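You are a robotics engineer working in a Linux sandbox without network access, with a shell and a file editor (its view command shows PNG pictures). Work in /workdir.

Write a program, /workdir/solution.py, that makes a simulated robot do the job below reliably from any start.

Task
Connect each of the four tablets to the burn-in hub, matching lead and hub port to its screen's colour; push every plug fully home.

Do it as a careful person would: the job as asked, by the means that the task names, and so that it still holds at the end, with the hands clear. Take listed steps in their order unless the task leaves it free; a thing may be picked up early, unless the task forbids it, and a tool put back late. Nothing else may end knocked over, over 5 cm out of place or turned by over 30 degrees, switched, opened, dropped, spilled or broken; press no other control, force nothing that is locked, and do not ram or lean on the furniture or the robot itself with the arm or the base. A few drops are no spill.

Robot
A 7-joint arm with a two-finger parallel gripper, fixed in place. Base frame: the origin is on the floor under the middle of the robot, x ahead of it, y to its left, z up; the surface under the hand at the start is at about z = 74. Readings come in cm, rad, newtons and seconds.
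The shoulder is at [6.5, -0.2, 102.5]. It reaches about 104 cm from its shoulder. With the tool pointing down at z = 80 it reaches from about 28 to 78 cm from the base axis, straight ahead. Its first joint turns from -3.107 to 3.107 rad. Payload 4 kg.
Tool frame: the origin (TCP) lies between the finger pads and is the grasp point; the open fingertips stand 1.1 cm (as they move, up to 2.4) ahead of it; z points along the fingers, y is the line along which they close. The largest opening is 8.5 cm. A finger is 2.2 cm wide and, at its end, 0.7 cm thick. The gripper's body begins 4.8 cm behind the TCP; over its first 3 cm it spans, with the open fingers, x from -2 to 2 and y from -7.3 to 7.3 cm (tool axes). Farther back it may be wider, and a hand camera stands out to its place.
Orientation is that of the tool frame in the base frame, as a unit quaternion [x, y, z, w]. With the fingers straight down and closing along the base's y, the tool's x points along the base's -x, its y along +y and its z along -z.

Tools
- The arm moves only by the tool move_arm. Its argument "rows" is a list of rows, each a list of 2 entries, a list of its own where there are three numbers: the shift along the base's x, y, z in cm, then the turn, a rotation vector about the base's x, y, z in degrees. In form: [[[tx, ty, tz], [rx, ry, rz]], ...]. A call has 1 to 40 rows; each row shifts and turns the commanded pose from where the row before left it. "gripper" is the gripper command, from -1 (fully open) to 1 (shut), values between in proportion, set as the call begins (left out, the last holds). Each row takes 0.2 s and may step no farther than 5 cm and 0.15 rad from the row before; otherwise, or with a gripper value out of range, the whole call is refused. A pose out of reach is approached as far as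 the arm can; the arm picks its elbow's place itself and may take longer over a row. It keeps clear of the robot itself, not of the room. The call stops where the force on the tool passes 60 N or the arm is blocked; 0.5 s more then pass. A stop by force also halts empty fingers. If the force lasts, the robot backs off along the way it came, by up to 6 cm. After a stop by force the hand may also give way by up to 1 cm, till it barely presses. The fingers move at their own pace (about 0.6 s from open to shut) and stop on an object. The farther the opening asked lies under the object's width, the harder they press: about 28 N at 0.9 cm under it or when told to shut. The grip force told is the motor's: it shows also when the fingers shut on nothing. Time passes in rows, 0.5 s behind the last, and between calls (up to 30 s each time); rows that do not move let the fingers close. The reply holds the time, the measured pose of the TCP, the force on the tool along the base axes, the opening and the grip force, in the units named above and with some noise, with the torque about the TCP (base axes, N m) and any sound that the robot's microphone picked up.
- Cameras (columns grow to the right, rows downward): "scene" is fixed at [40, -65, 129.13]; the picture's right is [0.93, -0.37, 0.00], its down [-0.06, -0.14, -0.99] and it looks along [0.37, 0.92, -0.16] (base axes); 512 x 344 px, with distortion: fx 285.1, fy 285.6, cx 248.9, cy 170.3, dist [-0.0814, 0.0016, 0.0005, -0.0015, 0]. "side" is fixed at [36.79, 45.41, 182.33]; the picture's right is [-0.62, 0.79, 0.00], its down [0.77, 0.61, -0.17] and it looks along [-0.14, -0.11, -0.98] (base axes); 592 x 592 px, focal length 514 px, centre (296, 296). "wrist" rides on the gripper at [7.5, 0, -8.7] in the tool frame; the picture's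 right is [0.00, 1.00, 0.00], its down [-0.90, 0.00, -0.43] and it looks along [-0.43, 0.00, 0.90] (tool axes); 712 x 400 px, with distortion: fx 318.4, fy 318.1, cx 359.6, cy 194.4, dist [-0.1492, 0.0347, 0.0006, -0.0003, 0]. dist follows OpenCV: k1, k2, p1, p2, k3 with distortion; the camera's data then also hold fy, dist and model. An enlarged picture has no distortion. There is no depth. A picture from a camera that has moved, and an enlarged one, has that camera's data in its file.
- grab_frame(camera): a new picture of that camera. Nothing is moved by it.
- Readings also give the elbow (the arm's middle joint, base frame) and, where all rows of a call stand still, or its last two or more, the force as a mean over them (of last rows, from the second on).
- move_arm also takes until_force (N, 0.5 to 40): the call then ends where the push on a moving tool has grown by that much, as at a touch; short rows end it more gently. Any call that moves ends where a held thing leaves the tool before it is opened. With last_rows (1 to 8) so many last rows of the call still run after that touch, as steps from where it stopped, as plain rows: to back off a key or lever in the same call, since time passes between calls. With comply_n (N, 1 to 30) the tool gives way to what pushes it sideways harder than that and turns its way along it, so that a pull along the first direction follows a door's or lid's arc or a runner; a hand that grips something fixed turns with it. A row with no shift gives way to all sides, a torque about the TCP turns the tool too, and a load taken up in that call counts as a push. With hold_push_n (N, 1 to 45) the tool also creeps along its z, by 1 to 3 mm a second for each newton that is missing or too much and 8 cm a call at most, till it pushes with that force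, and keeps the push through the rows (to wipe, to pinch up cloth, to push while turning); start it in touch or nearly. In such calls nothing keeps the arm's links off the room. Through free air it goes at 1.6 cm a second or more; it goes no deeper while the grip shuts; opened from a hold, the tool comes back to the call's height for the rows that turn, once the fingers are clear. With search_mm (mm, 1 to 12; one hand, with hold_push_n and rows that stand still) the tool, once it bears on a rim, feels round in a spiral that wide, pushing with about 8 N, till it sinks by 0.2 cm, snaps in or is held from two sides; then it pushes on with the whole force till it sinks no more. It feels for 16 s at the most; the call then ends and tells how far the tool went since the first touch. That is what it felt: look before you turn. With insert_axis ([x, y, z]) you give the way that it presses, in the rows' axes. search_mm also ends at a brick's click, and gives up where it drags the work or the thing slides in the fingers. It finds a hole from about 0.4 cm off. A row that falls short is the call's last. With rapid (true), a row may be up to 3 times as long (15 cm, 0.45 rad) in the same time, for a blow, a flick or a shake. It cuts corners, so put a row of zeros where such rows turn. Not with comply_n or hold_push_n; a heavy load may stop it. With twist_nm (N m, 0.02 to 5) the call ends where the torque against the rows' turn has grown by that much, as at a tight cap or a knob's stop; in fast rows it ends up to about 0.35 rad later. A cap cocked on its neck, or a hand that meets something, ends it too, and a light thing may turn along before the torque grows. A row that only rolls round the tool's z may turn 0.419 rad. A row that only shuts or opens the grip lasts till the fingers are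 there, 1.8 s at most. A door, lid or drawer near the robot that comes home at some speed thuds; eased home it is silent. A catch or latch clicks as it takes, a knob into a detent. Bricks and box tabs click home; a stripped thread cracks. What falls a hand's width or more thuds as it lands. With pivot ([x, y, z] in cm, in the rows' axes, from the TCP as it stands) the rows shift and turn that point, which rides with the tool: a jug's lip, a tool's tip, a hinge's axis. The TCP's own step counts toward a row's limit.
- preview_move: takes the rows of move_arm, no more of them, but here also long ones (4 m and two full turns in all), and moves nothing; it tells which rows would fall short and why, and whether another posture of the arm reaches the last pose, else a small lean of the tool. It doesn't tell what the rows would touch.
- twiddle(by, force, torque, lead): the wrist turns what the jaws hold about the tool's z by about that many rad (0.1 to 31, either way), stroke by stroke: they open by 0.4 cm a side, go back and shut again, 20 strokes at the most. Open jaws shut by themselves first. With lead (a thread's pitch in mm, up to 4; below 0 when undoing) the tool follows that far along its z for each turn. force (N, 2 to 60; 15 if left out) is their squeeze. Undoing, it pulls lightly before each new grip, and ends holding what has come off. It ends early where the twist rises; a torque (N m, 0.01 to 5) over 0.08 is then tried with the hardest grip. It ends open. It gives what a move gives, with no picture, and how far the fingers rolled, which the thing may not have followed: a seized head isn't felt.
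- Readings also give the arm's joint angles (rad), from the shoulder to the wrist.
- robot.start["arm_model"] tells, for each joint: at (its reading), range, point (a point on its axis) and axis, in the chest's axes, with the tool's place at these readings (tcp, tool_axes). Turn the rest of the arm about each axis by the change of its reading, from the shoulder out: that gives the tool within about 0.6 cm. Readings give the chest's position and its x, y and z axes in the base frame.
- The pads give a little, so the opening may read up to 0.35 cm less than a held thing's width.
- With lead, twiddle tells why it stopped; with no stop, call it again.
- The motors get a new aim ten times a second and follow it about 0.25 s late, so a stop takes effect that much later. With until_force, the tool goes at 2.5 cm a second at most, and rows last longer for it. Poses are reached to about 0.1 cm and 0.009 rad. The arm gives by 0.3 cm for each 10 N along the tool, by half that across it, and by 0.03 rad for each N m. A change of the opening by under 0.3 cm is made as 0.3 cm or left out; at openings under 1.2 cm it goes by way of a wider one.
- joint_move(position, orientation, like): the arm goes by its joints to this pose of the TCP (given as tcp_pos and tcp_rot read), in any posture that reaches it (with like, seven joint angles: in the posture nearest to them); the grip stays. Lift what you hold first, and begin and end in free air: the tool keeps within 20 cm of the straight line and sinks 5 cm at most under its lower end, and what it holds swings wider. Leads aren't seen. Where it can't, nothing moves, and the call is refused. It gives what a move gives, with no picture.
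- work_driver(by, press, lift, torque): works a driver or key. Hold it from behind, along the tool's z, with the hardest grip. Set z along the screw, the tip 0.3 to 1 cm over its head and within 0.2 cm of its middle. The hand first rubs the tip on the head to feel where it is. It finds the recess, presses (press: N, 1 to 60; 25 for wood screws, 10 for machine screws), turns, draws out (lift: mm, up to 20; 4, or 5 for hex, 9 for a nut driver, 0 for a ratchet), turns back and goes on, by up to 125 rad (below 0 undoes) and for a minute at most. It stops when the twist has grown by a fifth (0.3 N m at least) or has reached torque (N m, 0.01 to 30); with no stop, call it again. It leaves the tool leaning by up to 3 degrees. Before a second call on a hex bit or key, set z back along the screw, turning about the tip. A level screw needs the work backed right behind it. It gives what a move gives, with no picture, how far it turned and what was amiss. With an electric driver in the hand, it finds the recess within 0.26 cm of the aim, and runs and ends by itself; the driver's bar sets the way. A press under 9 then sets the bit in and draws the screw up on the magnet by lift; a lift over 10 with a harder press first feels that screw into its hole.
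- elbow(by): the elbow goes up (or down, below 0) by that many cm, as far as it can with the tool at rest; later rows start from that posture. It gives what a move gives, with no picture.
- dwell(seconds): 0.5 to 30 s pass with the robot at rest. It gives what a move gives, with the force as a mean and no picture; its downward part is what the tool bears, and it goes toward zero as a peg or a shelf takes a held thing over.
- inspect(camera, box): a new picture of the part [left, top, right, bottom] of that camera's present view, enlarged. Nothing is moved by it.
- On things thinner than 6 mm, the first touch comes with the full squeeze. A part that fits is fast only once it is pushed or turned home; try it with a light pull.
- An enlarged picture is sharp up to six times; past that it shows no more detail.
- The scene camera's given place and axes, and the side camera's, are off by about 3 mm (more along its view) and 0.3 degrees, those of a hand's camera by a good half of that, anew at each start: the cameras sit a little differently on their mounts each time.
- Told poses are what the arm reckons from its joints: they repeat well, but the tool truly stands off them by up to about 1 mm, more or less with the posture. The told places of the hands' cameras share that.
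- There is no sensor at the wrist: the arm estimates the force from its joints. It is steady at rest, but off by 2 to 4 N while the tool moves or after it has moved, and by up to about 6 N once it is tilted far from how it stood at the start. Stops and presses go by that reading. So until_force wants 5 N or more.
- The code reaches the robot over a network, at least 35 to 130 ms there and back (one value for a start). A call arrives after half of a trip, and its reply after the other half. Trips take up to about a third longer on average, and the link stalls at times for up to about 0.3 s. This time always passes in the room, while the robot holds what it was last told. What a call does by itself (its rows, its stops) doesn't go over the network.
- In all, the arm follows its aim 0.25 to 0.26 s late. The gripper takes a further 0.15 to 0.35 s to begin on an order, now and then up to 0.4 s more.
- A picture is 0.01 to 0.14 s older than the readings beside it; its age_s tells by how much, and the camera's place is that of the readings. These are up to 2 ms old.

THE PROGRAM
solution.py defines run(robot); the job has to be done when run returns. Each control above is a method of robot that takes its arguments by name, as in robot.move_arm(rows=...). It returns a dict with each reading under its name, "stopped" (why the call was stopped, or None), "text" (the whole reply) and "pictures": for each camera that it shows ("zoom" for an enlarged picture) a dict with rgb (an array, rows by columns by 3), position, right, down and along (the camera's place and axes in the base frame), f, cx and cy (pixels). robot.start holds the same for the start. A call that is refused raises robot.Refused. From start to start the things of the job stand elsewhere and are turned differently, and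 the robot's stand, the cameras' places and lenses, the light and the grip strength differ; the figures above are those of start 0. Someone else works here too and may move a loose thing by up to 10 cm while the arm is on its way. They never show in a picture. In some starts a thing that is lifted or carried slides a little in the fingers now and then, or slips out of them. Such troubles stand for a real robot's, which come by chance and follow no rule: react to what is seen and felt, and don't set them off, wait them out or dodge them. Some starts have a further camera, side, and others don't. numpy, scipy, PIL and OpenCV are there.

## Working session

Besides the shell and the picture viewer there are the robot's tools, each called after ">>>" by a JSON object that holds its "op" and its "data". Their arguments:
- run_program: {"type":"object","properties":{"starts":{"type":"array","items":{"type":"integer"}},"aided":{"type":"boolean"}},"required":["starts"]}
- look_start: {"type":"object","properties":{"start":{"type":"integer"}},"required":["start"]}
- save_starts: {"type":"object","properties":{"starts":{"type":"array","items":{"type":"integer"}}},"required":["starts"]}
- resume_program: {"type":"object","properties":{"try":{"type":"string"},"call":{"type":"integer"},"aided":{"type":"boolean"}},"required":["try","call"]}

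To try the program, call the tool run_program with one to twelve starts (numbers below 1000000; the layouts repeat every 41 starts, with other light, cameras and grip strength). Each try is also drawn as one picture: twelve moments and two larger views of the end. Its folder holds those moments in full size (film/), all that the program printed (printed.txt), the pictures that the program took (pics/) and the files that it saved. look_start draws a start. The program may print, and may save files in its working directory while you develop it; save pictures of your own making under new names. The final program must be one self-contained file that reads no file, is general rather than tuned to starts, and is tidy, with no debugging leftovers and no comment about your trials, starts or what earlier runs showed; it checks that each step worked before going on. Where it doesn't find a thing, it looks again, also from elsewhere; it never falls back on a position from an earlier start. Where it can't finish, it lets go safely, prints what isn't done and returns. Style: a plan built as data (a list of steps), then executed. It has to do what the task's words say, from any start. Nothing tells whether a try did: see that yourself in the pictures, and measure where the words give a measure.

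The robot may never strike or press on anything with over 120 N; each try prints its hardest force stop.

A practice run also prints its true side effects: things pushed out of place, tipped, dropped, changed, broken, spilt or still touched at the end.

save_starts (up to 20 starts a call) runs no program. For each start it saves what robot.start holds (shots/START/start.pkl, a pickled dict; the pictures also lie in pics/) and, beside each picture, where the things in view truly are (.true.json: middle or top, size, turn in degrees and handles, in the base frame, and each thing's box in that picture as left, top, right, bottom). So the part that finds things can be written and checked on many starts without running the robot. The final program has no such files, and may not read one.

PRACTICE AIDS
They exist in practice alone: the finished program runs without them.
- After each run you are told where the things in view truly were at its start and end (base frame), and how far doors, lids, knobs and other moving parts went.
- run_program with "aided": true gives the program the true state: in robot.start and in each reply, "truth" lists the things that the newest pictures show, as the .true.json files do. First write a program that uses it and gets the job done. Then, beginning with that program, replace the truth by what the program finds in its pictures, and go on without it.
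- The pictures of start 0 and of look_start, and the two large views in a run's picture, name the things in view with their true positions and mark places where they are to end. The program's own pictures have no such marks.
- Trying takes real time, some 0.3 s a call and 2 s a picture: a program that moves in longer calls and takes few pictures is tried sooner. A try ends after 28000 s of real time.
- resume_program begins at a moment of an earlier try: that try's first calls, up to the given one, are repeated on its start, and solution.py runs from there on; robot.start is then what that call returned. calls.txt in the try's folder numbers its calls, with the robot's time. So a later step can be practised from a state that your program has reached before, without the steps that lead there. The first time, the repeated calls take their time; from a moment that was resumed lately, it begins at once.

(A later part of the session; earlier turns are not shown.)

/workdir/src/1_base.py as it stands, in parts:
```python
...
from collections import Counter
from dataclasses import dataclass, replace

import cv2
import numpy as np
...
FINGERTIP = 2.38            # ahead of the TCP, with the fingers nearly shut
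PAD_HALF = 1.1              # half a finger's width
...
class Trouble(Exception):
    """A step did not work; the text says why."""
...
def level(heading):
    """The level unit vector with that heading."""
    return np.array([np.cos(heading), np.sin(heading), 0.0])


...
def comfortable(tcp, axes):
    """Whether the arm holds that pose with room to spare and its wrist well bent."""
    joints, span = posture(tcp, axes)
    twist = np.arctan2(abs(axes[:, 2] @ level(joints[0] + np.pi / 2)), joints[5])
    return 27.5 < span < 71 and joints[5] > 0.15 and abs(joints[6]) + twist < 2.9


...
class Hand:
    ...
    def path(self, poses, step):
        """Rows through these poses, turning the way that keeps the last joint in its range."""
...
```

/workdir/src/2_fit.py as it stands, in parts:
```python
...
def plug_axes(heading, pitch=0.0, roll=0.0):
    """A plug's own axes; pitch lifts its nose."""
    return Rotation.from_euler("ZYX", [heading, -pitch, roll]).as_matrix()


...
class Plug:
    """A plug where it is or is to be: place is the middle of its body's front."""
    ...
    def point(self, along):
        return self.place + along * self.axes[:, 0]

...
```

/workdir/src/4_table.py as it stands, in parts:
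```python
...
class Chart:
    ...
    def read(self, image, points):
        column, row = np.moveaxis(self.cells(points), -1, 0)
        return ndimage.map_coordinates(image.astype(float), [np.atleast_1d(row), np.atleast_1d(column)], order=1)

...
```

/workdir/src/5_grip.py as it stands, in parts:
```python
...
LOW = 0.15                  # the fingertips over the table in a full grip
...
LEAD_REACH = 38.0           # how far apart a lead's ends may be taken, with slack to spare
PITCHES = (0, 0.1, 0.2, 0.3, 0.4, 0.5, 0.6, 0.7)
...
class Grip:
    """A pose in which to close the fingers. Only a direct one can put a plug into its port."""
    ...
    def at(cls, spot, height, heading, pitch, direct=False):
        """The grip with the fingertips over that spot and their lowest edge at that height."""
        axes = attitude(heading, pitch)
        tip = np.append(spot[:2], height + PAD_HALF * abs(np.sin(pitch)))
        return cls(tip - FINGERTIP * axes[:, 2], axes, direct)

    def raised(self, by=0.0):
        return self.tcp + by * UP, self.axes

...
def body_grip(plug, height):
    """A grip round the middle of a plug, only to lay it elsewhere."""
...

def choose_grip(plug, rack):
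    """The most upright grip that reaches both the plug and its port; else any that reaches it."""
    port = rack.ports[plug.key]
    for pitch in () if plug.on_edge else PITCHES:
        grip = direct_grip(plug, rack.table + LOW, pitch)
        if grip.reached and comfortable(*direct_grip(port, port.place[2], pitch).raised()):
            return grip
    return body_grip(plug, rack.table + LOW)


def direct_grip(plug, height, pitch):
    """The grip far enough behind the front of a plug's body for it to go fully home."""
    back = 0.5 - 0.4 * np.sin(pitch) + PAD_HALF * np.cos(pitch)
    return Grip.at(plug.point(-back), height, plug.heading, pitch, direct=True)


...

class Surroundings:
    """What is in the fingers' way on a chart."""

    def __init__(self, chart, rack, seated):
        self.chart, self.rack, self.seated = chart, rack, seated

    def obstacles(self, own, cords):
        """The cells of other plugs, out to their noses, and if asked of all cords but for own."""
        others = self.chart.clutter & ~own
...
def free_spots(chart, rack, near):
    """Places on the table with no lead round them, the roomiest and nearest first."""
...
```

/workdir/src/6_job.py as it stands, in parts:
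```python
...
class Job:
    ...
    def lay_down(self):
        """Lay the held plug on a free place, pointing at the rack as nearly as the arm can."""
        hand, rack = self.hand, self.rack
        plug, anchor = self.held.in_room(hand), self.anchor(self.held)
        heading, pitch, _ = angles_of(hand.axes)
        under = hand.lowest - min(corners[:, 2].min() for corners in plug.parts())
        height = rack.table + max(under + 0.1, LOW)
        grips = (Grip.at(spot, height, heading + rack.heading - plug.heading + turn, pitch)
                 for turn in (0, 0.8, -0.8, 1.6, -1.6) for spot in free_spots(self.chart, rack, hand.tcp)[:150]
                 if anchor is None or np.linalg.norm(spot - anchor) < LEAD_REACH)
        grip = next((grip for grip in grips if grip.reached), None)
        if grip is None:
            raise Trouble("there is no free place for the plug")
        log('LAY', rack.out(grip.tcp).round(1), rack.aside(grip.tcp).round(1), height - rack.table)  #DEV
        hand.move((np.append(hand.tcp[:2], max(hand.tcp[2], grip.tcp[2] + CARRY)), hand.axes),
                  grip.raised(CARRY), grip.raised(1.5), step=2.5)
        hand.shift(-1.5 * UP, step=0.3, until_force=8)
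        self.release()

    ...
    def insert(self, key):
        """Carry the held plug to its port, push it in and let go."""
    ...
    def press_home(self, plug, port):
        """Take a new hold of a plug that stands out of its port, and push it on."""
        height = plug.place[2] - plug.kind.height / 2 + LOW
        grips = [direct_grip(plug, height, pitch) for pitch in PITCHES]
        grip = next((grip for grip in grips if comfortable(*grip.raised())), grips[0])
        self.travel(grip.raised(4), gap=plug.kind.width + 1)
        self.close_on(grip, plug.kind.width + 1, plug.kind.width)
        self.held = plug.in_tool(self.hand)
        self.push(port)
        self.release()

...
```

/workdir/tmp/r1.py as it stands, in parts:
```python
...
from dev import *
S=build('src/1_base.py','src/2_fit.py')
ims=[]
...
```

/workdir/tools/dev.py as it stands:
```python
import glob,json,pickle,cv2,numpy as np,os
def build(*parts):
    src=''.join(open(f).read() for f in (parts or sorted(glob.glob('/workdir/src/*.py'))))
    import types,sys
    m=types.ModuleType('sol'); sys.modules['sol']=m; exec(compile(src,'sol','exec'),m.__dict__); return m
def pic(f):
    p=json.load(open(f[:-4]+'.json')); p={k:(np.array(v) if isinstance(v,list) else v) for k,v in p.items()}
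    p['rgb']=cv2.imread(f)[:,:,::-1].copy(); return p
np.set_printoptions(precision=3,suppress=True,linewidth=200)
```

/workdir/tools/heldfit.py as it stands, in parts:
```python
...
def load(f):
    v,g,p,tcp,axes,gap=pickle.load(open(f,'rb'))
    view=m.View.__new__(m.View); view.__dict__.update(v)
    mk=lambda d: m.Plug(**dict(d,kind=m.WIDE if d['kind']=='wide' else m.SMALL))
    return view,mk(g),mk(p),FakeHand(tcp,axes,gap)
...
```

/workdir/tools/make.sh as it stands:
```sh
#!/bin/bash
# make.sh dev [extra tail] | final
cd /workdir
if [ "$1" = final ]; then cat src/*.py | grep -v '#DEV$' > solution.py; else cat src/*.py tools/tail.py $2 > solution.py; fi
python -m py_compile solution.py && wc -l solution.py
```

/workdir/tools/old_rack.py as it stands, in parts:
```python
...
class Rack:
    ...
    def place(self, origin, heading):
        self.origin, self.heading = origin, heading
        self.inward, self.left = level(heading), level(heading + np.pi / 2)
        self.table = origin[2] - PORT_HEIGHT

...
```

>>> {"op": "run_program", "data": {"starts": [6,8,1,13,5,7]}}

```text
start 6: the program ran to its end; ended at 377 s after 367 calls; force stops 0; side effects: none; picture: runs/012_start6/film.png
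truly, at the start (base frame, cm): red lead middle [12.6, 46.4, 74.2]; wide red plug middle [28.3, 44.4, 74.4], turned -66.0 degrees; small red plug middle [22.1, 58.7, 74.4], turned -66.0 degrees; green lead middle [5.6, 48.8, 74.3]; wide green plug middle [21.5, 48.9, 74.4], turned -63.0 degrees; small green plug middle [13.5, 62.3, 74.4], turned -60.0 degrees; blue lead middle [35.4, 14.1, 74.2]; wide blue plug middle [40.1, 29.1, 74.4], turned -52.0 degrees; small blue plug middle [50.8, 17.6, 74.4], turned -49.0 degrees; yellow lead middle [28.4, 28.0, 74.3]; wide yellow plug middle [37.8, 42.3, 74.4], turned -61.0 degrees; small yellow plug middle [43.3, 25.5, 74.4], turned -59.0 degrees; burn-in hub middle [42.1, 53.4, 77.1], turned -45.0 degrees; blue screen tablet middle [58.5, 45.1, 77.1], turned -45.0 degrees; green screen tablet middle [33.8, 69.9, 77.1], turned -45.0 degrees
truly, at the end (base frame, cm): red lead middle [14.8, 53.6, 75.3]; wide red plug middle [33.4, 52.4, 77.1], turned -45.0 degrees; small red plug middle [13.6, 72.3, 77.1], turned -45.0 degrees; green lead middle [22.2, 44.8, 75.2]; wide green plug middle [38.5, 47.3, 77.1], turned -45.0 degrees; small green plug middle [24.9, 61.0, 77.1], turned -45.0 degrees; blue lead middle [36.6, 31.6, 75.4]; wide blue plug middle [36.0, 49.9, 77.1], turned -45.0 degrees; small blue plug middle [49.7, 36.2, 77.1], turned -45.0 degrees; yellow lead middle [41.3, 27.6, 75.3]; wide yellow plug middle [41.0, 44.8, 77.1], turned -45.0 degrees; small yellow plug middle [61.0, 24.9, 77.1], turned -46.0 degrees; burn-in hub middle [42.1, 53.4, 77.1], turned -45.0 degrees
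All eight plugs are home.

start 8: the program ran to its end; ended at 411 s after 410 calls; force stops 0; side effects: none; picture: runs/012_start8/film.png
truly, at the start (base frame, cm): red lead middle [32.9, 16.8, 74.3]; wide red plug middle [49.1, 15.3, 74.4], turned -55.0 degrees; small red plug middle [40.2, 28.1, 74.4], turned -55.0 degrees; green lead middle [27.9, 39.5, 74.1]; wide green plug middle [43.4, 37.0, 74.4], turned -69.0 degrees; small green plug middle [37.9, 51.6, 74.4], turned -69.0 degrees; blue lead middle [27.5, -11.6, 74.1]; wide blue plug middle [36.9, 1.0, 74.4], turned -67.0 degrees; small blue plug middle [43.1, -13.3, 74.4], turned -67.0 degrees; yellow lead middle [29.8, 20.0, 74.2]; wide yellow plug middle [45.5, 21.0, 74.4], turned -116.0 degrees; small yellow plug middle [38.6, 7.0, 74.4], turned -116.0 degrees; blue screen tablet middle [68.3, -4.5, 77.1], turned -90.0 degrees; yellow screen tablet middle [68.3, -20.5, 77.1], turned -90.0 degrees; burn-in hub middle [62.5, 13.0, 77.1], turned -90.0 degrees
truly, at the end (base frame, cm): red lead middle [48.6, 26.6, 75.8]; wide red plug middle [55.7, 18.4, 77.1], turned -90.0 degrees; small red plug middle [55.7, 46.5, 77.1], turned -89.0 degrees; green lead middle [42.4, 20.4, 75.3]; wide green plug middle [55.7, 11.2, 77.1], turned -90.0 degrees; small green plug middle [55.7, 30.5, 77.1], turned -90.0 degrees; blue lead middle [42.4, 5.6, 75.2]; wide blue plug middle [55.7, 14.8, 77.1], turned -90.0 degrees; small blue plug middle [55.7, -4.5, 77.1], turned -90.0 degrees; yellow lead middle [45.7, -2.7, 75.1]; wide yellow plug middle [55.7, 7.6, 77.1], turned -91.0 degrees; small yellow plug middle [55.7, -20.5, 77.1], turned -90.0 degrees; burn-in hub middle [62.6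, 13.0, 77.1], turned -90.0 degrees
All eight plugs are home.

start 1: the program ran to its end; ended at 443 s after 417 calls; force stops 0; side effects: none; picture: runs/012_start1/film.png
truly, at the start (base frame, cm): red lead middle [39.5, 27.8, 74.2]; wide red plug middle [55.0, 30.4, 74.4], turned -51.0 degrees; small red plug middle [45.1, 42.5, 74.4], turned -51.0 degrees; green lead middle [25.7, 46.3, 74.2]; wide green plug middle [41.3, 48.3, 74.4], turned -53.0 degrees; small green plug middle [31.9, 60.7, 74.4], turned -53.0 degrees; blue lead middle [63.2, 3.7, 74.2]; wide blue plug middle [64.3, 19.4, 74.4], turned -34.0 degrees; small blue plug middle [77.2, 10.7, 74.4], turned -34.0 degrees; yellow lead middle [42.8, 21.2, 74.3]; wide yellow plug middle [46.3, 36.4, 74.4], turned -41.0 degrees; small yellow plug middle [58.0, 26.0, 74.4], turned -41.0 degrees; burn-in hub middle [59.7, 49.9, 77.1], turned -45.0 degrees; blue screen tablet middle [76.2, 41.6, 77.1], turned -45.0 degrees
truly, at the end (base frame, cm): red lead middle [39.7, 49.3, 75.7]; wide red plug middle [51.1, 48.9, 77.1], turned -44.0 degrees; small red plug middle [31.2, 68.8, 77.1], turned -44.0 degrees; green lead middle [39.8, 41.4, 75.0]; wide green plug middle [56.2, 43.8, 77.1], turned -45.0 degrees; small green plug middle [42.5, 57.5, 77.1], turned -45.0 degrees; blue lead middle [51.0, 30.1, 75.3]; wide blue plug middle [53.6, 46.3, 77.1], turned -44.0 degrees; small blue plug middle [67.3, 32.7, 77.1], turned -45.0 degrees; yellow lead middle [58.8, 27.6, 75.2]; wide yellow plug middle [58.7, 41.3, 77.1], turned -45.0 degrees; small yellow plug middle [78.6, 21.4, 77.1], turned -46.0 degrees; burn-in hub middle [59.8, 49.9, 77.1], turned -45.0 degrees
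Could not connect the small red plug: the fingers did not close on the plug alone.
All eight plugs are home.

start 13: the program ran to its end; ended at 406 s after 407 calls; force stops 0; side effects: none; picture: runs/012_start13/film.png
truly, at the start (base frame, cm): red lead middle [39.2, 30.3, 74.2]; wide red plug middle [48.0, 17.3, 74.4], turned -115.0 degrees; small red plug middle [55.0, 31.3, 74.4], turned -116.0 degrees; green lead middle [30.1, 35.9, 73.7]; wide green plug middle [40.8, 24.4, 74.5], turned -111.0 degrees; small green plug middle [45.3, 38.7, 74.4], turned -109.0 degrees; blue lead middle [39.4, -20.4, 74.2]; wide blue plug middle [53.4, -13.3, 74.4], turned -93.0 degrees; small blue plug middle [52.6, -28.9, 74.4], turned -93.0 degrees; yellow lead middle [40.1, 9.7, 74.2]; wide yellow plug middle [56.2, 14.7, 74.4], turned -111.0 degrees; small yellow plug middle [50.7, 0.0, 74.4], turned -111.0 degrees; green screen tablet middle [73.3, 30.5, 77.1], turned -90.0 degrees; burn-in hub middle [67.5, 13.0, 77.1], turned -90.0 degrees; red screen tablet middle [73.3, 46.5, 77.1], turned -90.0 degrees
truly, at the end (base frame, cm): red lead middle [48.4, 32.2, 75.2]; wide red plug middle [60.7, 18.4, 77.1], turned -90.0 degrees; small red plug middle [60.7, 46.5, 77.1], turned -90.0 degrees; green lead middle [47.4, 19.7, 75.3]; wide green plug middle [60.7, 11.2, 77.1], turned -90.0 degrees; small green plug middle [60.7, 30.5, 77.1], turned -90.0 degrees; blue lead middle [48.1, 2.8, 75.5]; wide blue plug middle [60.7, 14.8, 77.1], turned -90.0 degrees; small blue plug middle [60.7, -4.5, 77.1], turned -90.0 degrees; yellow lead middle [48.6, -6.0, 75.2]; wide yellow plug middle [60.7, 7.6, 77.1], turned -90.0 degrees; small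 yellow plug middle [60.7, -20.5, 77.1], turned -90.0 degrees; burn-in hub middle [67.6, 13.0, 77.1], turned -90.0 degrees
All eight plugs are home.

start 5: the program ran to its end; ended at 476 s after 465 calls; force stops 0; side effects: none; picture: runs/012_start5/film.png
truly, at the start (base frame, cm): red lead middle [24.5, 46.0, 74.2]; wide red plug middle [39.8, 49.5, 74.4], turned -47.0 degrees; small red plug middle [29.4, 61.1, 74.4], turned -47.0 degrees; green lead middle [11.9, 56.5, 74.2]; wide green plug middle [23.9, 66.9, 74.4], turned -19.0 degrees; small green plug middle [9.1, 71.8, 74.4], turned -19.0 degrees; blue lead middle [58.4, 11.1, 74.2]; wide blue plug middle [58.1, 26.8, 74.4], turned -29.0 degrees; small blue plug middle [71.8, 19.3, 74.4], turned -29.0 degrees; yellow lead middle [26.7, 34.1, 74.2]; wide yellow plug middle [30.8, 49.3, 74.4], turned -45.0 degrees; small yellow plug middle [41.9, 38.3, 74.4], turned -45.0 degrees
truly, at the end (base frame, cm): red lead middle [24.8, 54.3, 74.7]; wide red plug middle [44.0, 56.0, 77.1], turned -45.0 degrees; small red plug middle [15.6, 73.6, 74.4], turned -10.0 degrees; green lead middle [31.2, 50.8, 75.5]; wide green plug middle [49.1, 50.9, 77.1], turned -46.0 degrees; small green plug middle [35.5, 64.5, 77.1], turned -45.0 degrees; blue lead middle [46.8, 35.6, 75.4]; wide blue plug middle [46.6, 53.4, 77.1], turned -45.0 degrees; small blue plug middle [60.3, 39.8, 77.1], turned -44.0 degrees; yellow lead middle [52.2, 30.6, 75.2]; wide yellow plug middle [51.7, 48.3, 77.1], turned -45.0 degrees; small yellow plug middle [71.6, 28.4, 77.1], turned -45.0 degrees; burn-in hub middle [52.7, 57.0, 77.1], turned -45.0 degrees
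Could not connect the small red plug: the plug has slid in the fingers.
Could not connect the small red plug: the plug has slid in the fingers.
Could not connect the small red plug: the plug has slid in the fingers.
Could not connect the small red plug: the plug has slid in the fingers.
Could not connect the small red plug: the plug has slid in the fingers.
Could not connect the small red plug: the plug has slid in the fingers.
Could not check the small red plug: the plug is not in its port.
Not done; these plugs are not home: small red.

start 7: the program ran to its end; ended at 545 s after 521 calls; force stops 0; side effects: none; picture: runs/012_start7/film.png
truly, at the start (base frame, cm): red lead middle [27.7, 30.5, 74.3]; wide red plug middle [40.1, 40.9, 74.4], turned -24.0 degrees; small red plug middle [25.2, 45.6, 74.4], turned -19.0 degrees; green lead middle [-1.0, 68.1, 74.2]; wide green plug middle [14.7, 66.5, 74.4], turned -66.0 degrees; small green plug middle [8.4, 80.8, 74.4], turned -66.0 degrees; blue lead middle [39.8, 11.9, 74.0]; wide blue plug middle [35.5, 27.1, 74.5], turned -14.0 degrees; small blue plug middle [50.7, 23.2, 74.4], turned -15.0 degrees; yellow lead middle [29.5, 29.8, 74.2]; wide yellow plug middle [33.2, 45.1, 74.4], turned -43.0 degrees; small yellow plug middle [44.5, 34.4, 74.4], turned -43.0 degrees; burn-in hub middle [45.6, 56.9, 77.1], turned -45.0 degrees
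truly, at the end (base frame, cm): red lead middle [17.7, 54.2, 74.7]; wide red plug middle [36.9, 55.9, 77.1], turned -45.0 degrees; small red plug middle [8.7, 73.3, 74.4], turned -13.0 degrees; green lead middle [24.1, 50.9, 75.6]; wide green plug middle [42.1, 50.9, 77.1], turned -45.0 degrees; small green plug middle [28.4, 64.5, 77.1], turned -45.0 degrees; blue lead middle [36.6, 37.4, 75.1]; wide blue plug middle [39.5, 53.4, 77.1], turned -45.0 degrees; small blue plug middle [53.2, 39.7, 77.1], turned -45.0 degrees; yellow lead middle [45.8, 29.7, 75.3]; wide yellow plug middle [44.6, 48.3, 77.1], turned -45.0 degrees; small yellow plug middle [64.5, 28.4, 77.1], turned -46.0 degrees; burn-in hub middle [45.6, 57.0, 77.1], turned -45.0 degrees
Could not connect the small red plug: the plug has slid in the fingers.
Could not connect the small red plug: the plug has slid in the fingers.
Could not connect the small red plug: the plug has slid in the fingers.
Could not connect the small red plug: the plug has slid in the fingers.
Could not connect the small red plug: the plug has slid in the fingers.
Could not connect the small red plug: the plug has slid in the fingers.
Could not check the small red plug: the plug is not in its port.
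Not done; these plugs are not home: small red.
```

```bash
cd /workdir; grep -hE "held.*small" runs/012_start{5,7}/log.txt | cut -c1-170; grep -E "plug \[|LAY" runs/012_start5/log.txt | tail -8 | cut -c1-170; python tools/heldfit.py $(ls runs/012_start5/held_*|tail -2) $(ls runs/012_start7/held_*|tail -2)
```

```text
[141   136]   held yellow small [0.026 0.049 0.001] tip [ 0.026  0.051 -0.014] [0.1 1.2 0.2] 1.0
[177   170]   held red small [0.017 0.033 0.055] tip [0.017 0.032 0.062] [-0.1 -0.6 -0.1] 1.0
[275   270]   held blue small [ 0.014  0.044 -0.   ] tip [ 0.014  0.043 -0.013] [ 0.   1.1 -0. ] 1.0
[311   305]   held green small [-0.114  0.064 -0.037] tip [-0.114  0.068 -0.049] [-0.   1.1  0.4] 1.0
[347   340]   held red small [-0.006  0.061  0.049] tip [-0.007  0.067  0.059] [ 0.  -0.9  0.5] 1.0
[369   367]   held red small [-0.057  0.057  0.066] tip [-0.057  0.062  0.067] [-0.2 -0.1  0.4] 1.0
[393   395]   held red small [-0.021  0.032  0.012] tip [-0.021  0.031  0.019] [-0.2 -0.6 -0.1] 1.0
[415   421]   held red small [-0.057  0.037  0.062] tip [-0.057  0.042  0.068] [-0.2 -0.5  0.4] 1.0
[437   446]   held red small [-0.05   0.046  0.063] tip [-0.05   0.05   0.084] [-0.1 -1.8  0.3] 1.0
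[158   157]   held red small [-0.041  0.02   0.047] tip [-0.041  0.023  0.059] [-0.2 -1.   0.2] 1.0
[180   183]   held yellow small [ 0.02  -0.001  0.032] tip [0.02  0.001 0.022] [0.  0.9 0.2] 1.0
[330   337]   held blue small [0.025 0.007 0.047] tip [0.025 0.009 0.062] [-0.1 -1.2  0.2] 1.0
[366   372]   held green small [ 0.032 -0.009  0.044] tip [ 0.032 -0.008  0.034] [0.1 0.8 0.1] 1.0
[403   408]   held red small [-0.019  0.009  0.012] tip [-0.019  0.014  0.002] [-0.1  0.9  0.4] 1.0
[427   438]   held red small [ 0.    -0.002  0.003] tip [-0.     0.001 -0.016] [0.1 1.7 0.3] 1.0
[449   463]   held red small [ 0.037 -0.005 -0.004] tip [ 0.037 -0.003 -0.009] [-0.   0.4  0.2] 1.0
[471   489]   held red small [0.016 0.006 0.017] tip [0.016 0.01  0.012] [-0.1  0.5  0.3] 1.0
[493   515]   held red small [ 0.007  0.002 -0.009] tip [ 0.007  0.002 -0.026] [-0.   1.4  0. ] 1.0
[361   356] plug [14.624 72.015 74.499] out 10.1 left 37.7 head 44 edge False pitch 0.3 direct True covered False 2.5
[369   367] LAY 8.3 32.0 0.252352123917845
[385   385] plug [21.063 71.938 74.504] out 5.6 left 33.0 head 20 edge False pitch 0.3 direct True covered False 2.5
[393   395] LAY 10.2 37.8 0.3094590283949259
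[407   410] plug [15.296 73.298 74.508] out 8.7 left 38.1 head 37 edge False pitch 0.3 direct True covered False 2.5
[415   421] LAY 8.3 32.0 0.18718545109426543
[429   436] plug [20.975 71.763 74.532] out 5.8 left 33.0 head 16 edge False pitch 0.3 direct True covered False 2.5
[437   446] LAY 10.2 37.8 0.3227751315222491
runs/012_start5/held_415.pkl [ 1.291 -0.038  2.832] 16.7 tool pitch 17.3
runs/012_start5/held_437.pkl [ 1.297 -0.046  2.911] 15.3 tool pitch 16.9
runs/012_start7/held_471.pkl [ 1.365 -0.006  2.913] 17.4 tool pitch 16.9
runs/012_start7/held_493.pkl [ 1.342 -0.002  2.886] 18.7 tool pitch 17.1
```

View /workdir/tmp/a.png

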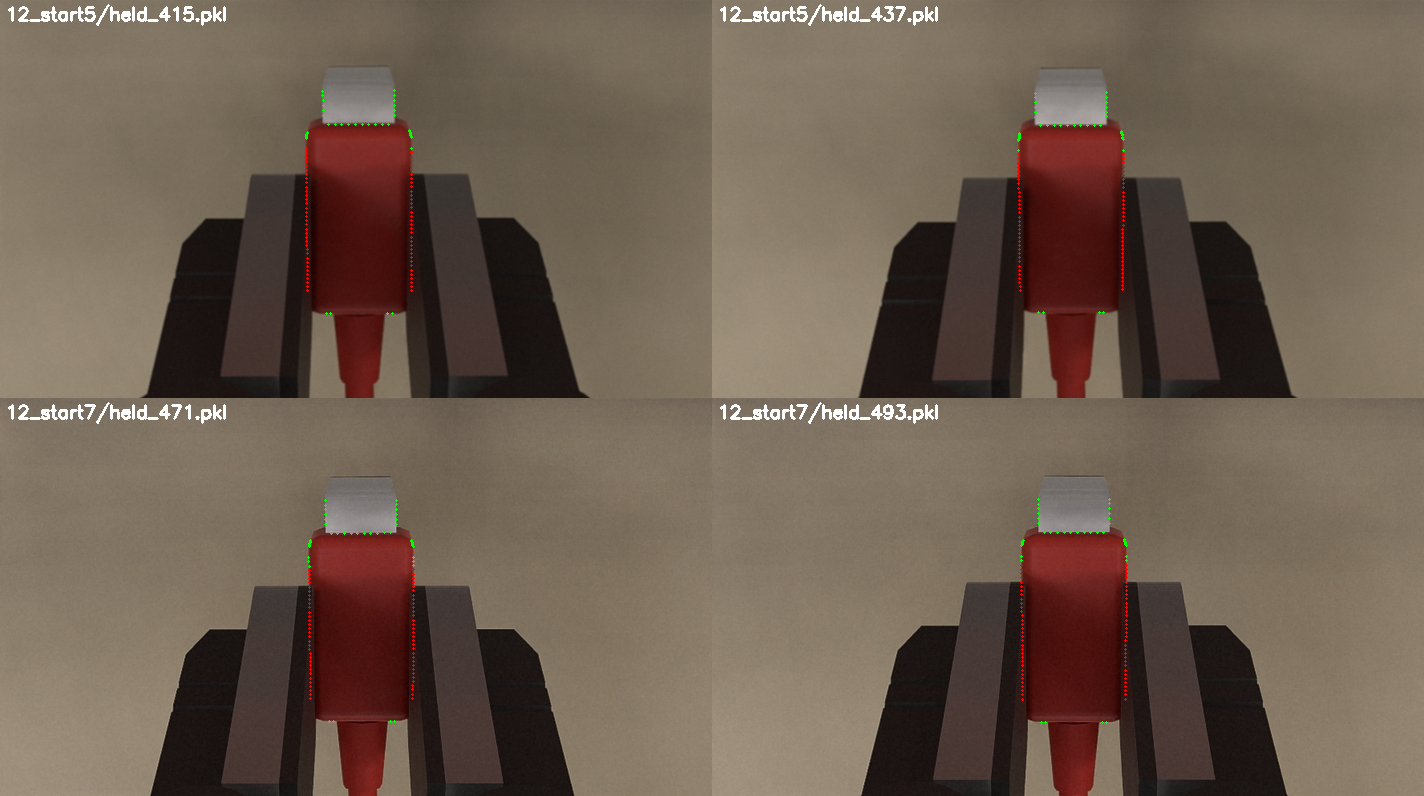

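```bash
cd /workdir && ls shots | wc -l && ls shots/5 shots/5/pics && cat > tmp/t2.py <<'E'
import sys; sys.path.insert(0,'/workdir/tools')
from dev import *
from collections import Counter
m=build()
C=Counter()
for s in range(41):
    T={}
    for f in glob.glob(f'/workdir/shots/{s}/**/*.true.json',recursive=True):
        d=json.load(open(f)); d=d if isinstance(d,list) else d.get('things',d)
        for t in d: T[t['name']]=t
    if s==5: print(T.keys(), T.get('burn-in hub'))
    if 'burn-in hub' not in T: continue
    h=T['burn-in hub']; head=np.radians(h['turn_deg'] if 'turn_deg' in h else h['turn'])+np.pi/2
    o=np.array(h['middle'])-5.5*m.level(head); o[2]=77.1
    row=[]
    for left,kind in [(33.5,m.SMALL),(17.5,m.SMALL),(5.4,m.WIDE),(-5.4,m.WIDE),(-17.5,m.SMALL),(-33.5,m.SMALL)]:
        port=m.Plug('red',kind,o+left*m.level(head+np.pi/2),m.plug_axes(head))
        row.append(next((p for p in m.PITCHES if m.comfortable(*m.direct_grip(port,77.1,p).raised())),None))
    C[(round(np.degrees(head)),tuple(o[:2].round(0)),tuple(row))]+=1
for k,v in C.items(): print(k[0],[float(x) for x in k[1]],k[2],v)
E
python tmp/t2.py
```

```text
50
shots/5:
pics
start.pkl

shots/5/pics:
000_scene.json
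000_scene.png
000_scene.true.json
000_side.json
000_side.png
000_side.true.json
000_wrist.json
000_wrist.png
000_wrist.true.jsonTraceback (most recent call last):
  File "/workdir/tmp/t2.py", line 13, in <module>
    h=T['burn-in hub']; head=np.radians(h['turn_deg'] if 'turn_deg' in h else h['turn'])+np.pi/2
                                                                              ~^^^^^^^^
KeyError: 'turn'
```

```bash
cd /workdir && head -c 700 shots/0/pics/000_scene.true.json
```

```text
{"time_s": 0.0, "things": [{"name": "red lead", "centre": [18.6, 41.7, 74.3], "corners": [[23.3, 54.6, 74.4], [10.5, 42.1, 74.2], [15.9, 33.7, 74.4], [32.3, 42.1, 74.4]], "top_z": 74.5, "box": [57, 261, 124, 297]}, {"name": "wide red plug", "centre": [34.4, 43.4, 74.4], "size": [1.6, 0.9, 3.5], "yaw": -58.0, "tilt": 90, "foot_top_z": [74.0, 74.9], "box": [124, 269, 135, 274]}, {"name": "small red plug", "centre": [25.1, 55.9, 74.4], "size": [1.2, 0.8, 3.0], "yaw": -55.0, "tilt": 90, "foot_top_z": [74.0, 74.7]}, {"name": "green lead", "centre": [-0.6, 61.0, 74.2], "corners": [[3.9, 74.1, 74.4], [-8.8, 61.8, 74.2], [-2.3, 52.7, 74.2], [13.1, 61.5, 74.4]], "top_z": 74.4, "box": [16, 248, 77, 27
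```

```bash
cd /workdir && sed -i "s/np.radians(h\['turn_deg'\] if 'turn_deg' in h else h\['turn'\])/np.radians(h['yaw'])/; s/h\['middle'\]/h['centre']/; s/if s==5: print.*/pass/" tmp/t2.py && python tmp/t2.py
```

```text
45 [38.0, 57.0] (0.4, 0, 0, 0, 0, 0) 3
45 [56.0, 46.0] (0.1, 0, 0, 0, 0, 0.2) 1
45 [52.0, 50.0] (0.2, 0, 0, 0, 0, 0.1) 1
45 [38.0, 50.0] (0.1, 0, 0, 0, 0, 0) 2
45 [42.0, 53.0] (0.3, 0, 0, 0, 0, 0) 1
0 [57.0, 13.0] (0, 0, 0, 0, 0, 0) 1
45 [42.0, 46.0] (0, 0, 0, 0, 0, 0) 1
0 [62.0, 13.0] (0.1, 0, 0, 0, 0, 0) 2
45 [49.0, 46.0] (0.1, 0, 0, 0, 0, 0) 1
45 [52.0, 42.0] (0, 0, 0, 0, 0, 0.1) 2
0 [57.0, 3.0] (0, 0, 0, 0, 0, 0) 2
45 [49.0, 39.0] (0, 0, 0, 0, 0, 0) 1
45 [45.0, 50.0] (0.2, 0, 0, 0, 0, 0) 1
0 [57.0, 8.0] (0, 0, 0, 0, 0, 0) 2
0 [57.0, -2.0] (0, 0, 0, 0, 0, 0) 1
```

```bash
cd /workdir && python - <<'E'
def sub(f,a,b,n=1):
    s=open(f).read(); assert s.count(a)>=1,(f,a); s=s.replace(a,b) if n==0 else s.replace(a,b,n); open(f,'w').write(s)
s=open('src/5_grip.py').read()
i=s.index('def choose_grip'); j=s.index('class Surroundings')
s=s[:i]+'''def direct_grip(plug, floor, pitch):
    """The grip on a plug with its underside at that height from which it can go fully home."""
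    back = max(0.5 - 0.65 * np.sin(pitch), 0.27) + PAD_HALF * np.cos(pitch)
    return Grip.at(plug.point(-back), floor + max(LOW - 0.2 * pitch, 0.07), plug.heading, pitch, direct=True)


def port_pitches(port):
    """The pitches with which the arm reaches a port; steep ones hold badly, so only at need."""
    pitches = [pitch for pitch in PITCHES
               if comfortable(*direct_grip(port, port.place[2] - port.kind.height / 2, pitch).raised())]
    return [pitch for pitch in pitches if pitch <= max(0.3, pitches[0])]


def grip_for_port(plug, rack):
    """The most upright grip that reaches both a plug on the table and its port, or None."""
    grips = (direct_grip(plug, rack.table, pitch) for pitch in port_pitches(rack.ports[plug.key]))
    return None if plug.on_edge else next((grip for grip in grips if grip.reached), None)


def choose_grip(plug, rack):
    return grip_for_port(plug, rack) or body_grip(plug, rack.table + LOW)


def sits_well(held):
    """Whether a plug, given in tool axes, is held firmly and can go home with the fingers clear."""
    corners = np.array([[PAD_HALF, 0, FINGERTIP - 2.8], [PAD_HALF, 0, FINGERTIP], [-PAD_HALF, 0, FINGERTIP]])
    along, _, up = ((corners - held.place) @ held.axes).T
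    return along.max() < -0.12 and up.min() < 0 and along[1:].mean() > 0.1 - held.kind.length


'''+s[j:]
open('src/5_grip.py','w').write(s)
sub('src/6_job.py','''        height = plug.place[2] - plug.kind.height / 2 + LOW
        grips = [direct_grip(plug, height, pitch) for pitch in PITCHES]
        grip = next((grip for grip in grips if comfortable(*grip.raised())), grips[0])
''','''        grip = direct_grip(plug, plug.place[2] - plug.kind.height / 2, min(port_pitches(port), default=0))
''')
sub('src/6_job.py','''        """Lay the held plug on a free place, pointing at the rack as nearly as the arm can."""
''','''        """Lay the held plug on a free place, if possible one where it can be taken for its port."""
''')
sub('src/6_job.py','''        grips = (Grip.at(spot, height, heading + rack.heading - plug.heading + turn, pitch)
                 for turn in (0, 0.8, -0.8, 1.6, -1.6) for spot in free_spots(self.chart, rack, hand.tcp)[:150]
                 if anchor is None or np.linalg.norm(spot - anchor) < LEAD_REACH)
        grip = next((grip for grip in grips if grip.reached), None)
        if grip is None:
            raise Trouble("there is no free place for the plug")
''','''        spots = [spot for spot in free_spots(self.chart, rack, hand.tcp)
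                 if anchor is None or np.linalg.norm(spot - anchor) < LEAD_REACH][:300]
        for choosy, turn, spot in product((True, False), (0, 0.8, -0.8, 1.6, -1.6), spots):
            grip = Grip.at(spot, height, heading + rack.heading - plug.heading + turn, pitch)
            laid = Plug(*plug.key, spot + 3 * level(rack.heading + turn), plug_axes(rack.heading + turn))
            if grip.reached and (not choosy or grip_for_port(laid, rack)):
                break
        else:
            raise Trouble("there is no free place for the plug")
''')
sub('src/1_base.py','from dataclasses import dataclass, replace\n','from dataclasses import dataclass, replace\nfrom itertools import product\n')
E
sed -i 's/for p in m.PITCHES if m.comfortable(\*m.direct_grip(port,77.1,p).raised())/for p in m.port_pitches(port)/; s/^    C\[(round.*/    print(s,row) if max(row)>0.1 else 0/' tmp/t2.py; python tmp/t2.py; grep -hE "HIGH|DRAW|LAY|pinch|TROUBLE|stopped" runs/012_start{1,8,13,7,6}/log.txt | grep -v "slid\|force on the tool changed" | cut -c1-120; grep -h CHECK runs/012*/log.txt | python -c "
import sys,re,numpy as np
np.set_printoptions(precision=3,suppress=True)
D={'wide':[],'small':[]}
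for l in sys.stdin:
    m=re.search(r'CHECK \w+ (\w+) \[([^\]]*)\] (\S+) (\S+)',l); D[m[1]].append([float(x) for x in m[2].split()]+[float(m[3]),float(m[4])])
for k,v in D.items(): v=np.array(v); print(k,len(v),v.mean(0),v.std(0),v.min(0),v.max(0),sep='\n ')
"
```

```text
0 [0.4, 0, 0, 0, 0, 0]
1 [0.1, 0, 0, 0, 0, 0.2]
4 [0.2, 0, 0, 0, 0, 0.1]
7 [0.3, 0, 0, 0, 0, 0]
23 [0.4, 0, 0, 0, 0, 0]
27 [0.2, 0, 0, 0, 0, 0]
35 [0.4, 0, 0, 0, 0, 0]
[ 89    95] HIGH 2.4489673609603377
[ 93   103] TROUBLE the fingers did not close on the plug alone
[106   115] HIGH 2.7880581780640226
[110   123] LAY 13.4 -6.4 0.577540254013897
[239   253] DRAW from [-3.003  0.005  1.92 ] by [-6.     0.009  0.25 ]
[243   262]   pinch gap 0.29
[207   203] HIGH 2.78373131053458
[211   211] LAY 7.6 -14.0 0.5502724409284809
[304   303] HIGH 2.446418788834433
[308   310] LAY 17.2 -30.4 0.4550196990090001
[204   198] HIGH 2.7836719121085016
[208   206] LAY 12.4 14.8 0.5322710911514434
[303   300] DRAW from [-3.101 -0.154  1.943] by [-3.156 -9.489  0.25 ]
[307   309]   pinch gap 0.27
[136   132] LAY 16.2 12.8 0.17225634181602345
[158   157] LAY 8.3 34.9 0.19106226337416388
[209   208] HIGH 2.7893288789386466
[213   215] LAY 12.4 -17.9 0.5977157746317232
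[304   304] HIGH 2.4412816872201404
[308   312] LAY 10.5 -22.7 0.43560158166074814
[403   408] LAY 11.2 37.8 0.19582711932660857
[427   438] LAY 8.3 32.0 0.2306677572888134
[449   463] LAY 10.2 37.8 0.24050151185420532
[471   489] LAY 8.3 32.0 0.2386947818430798
[493   515] LAY 10.2 37.8 0.206650299403222
[518   539] TROUBLE the plug is not in its port
wide
 48
 [0.009 0.019 0.037 0.027 0.94 ]
 [0.01  0.013 0.023 0.324 0.043]
 [-0.021 -0.017 -0.031 -1.28   0.86 ]
 [0.031 0.041 0.084 1.03  1.   ]
small
 44
 [0.013 0.002 0.028 0.08  1.   ]
 [0.005 0.018 0.028 0.29  0.   ]
 [-0.    -0.032 -0.053 -0.56   1.   ]
 [0.024 0.038 0.074 0.78  1.   ]
```

```bash
cd /workdir && tools/make.sh dev
```

```text
1437 solution.py
```

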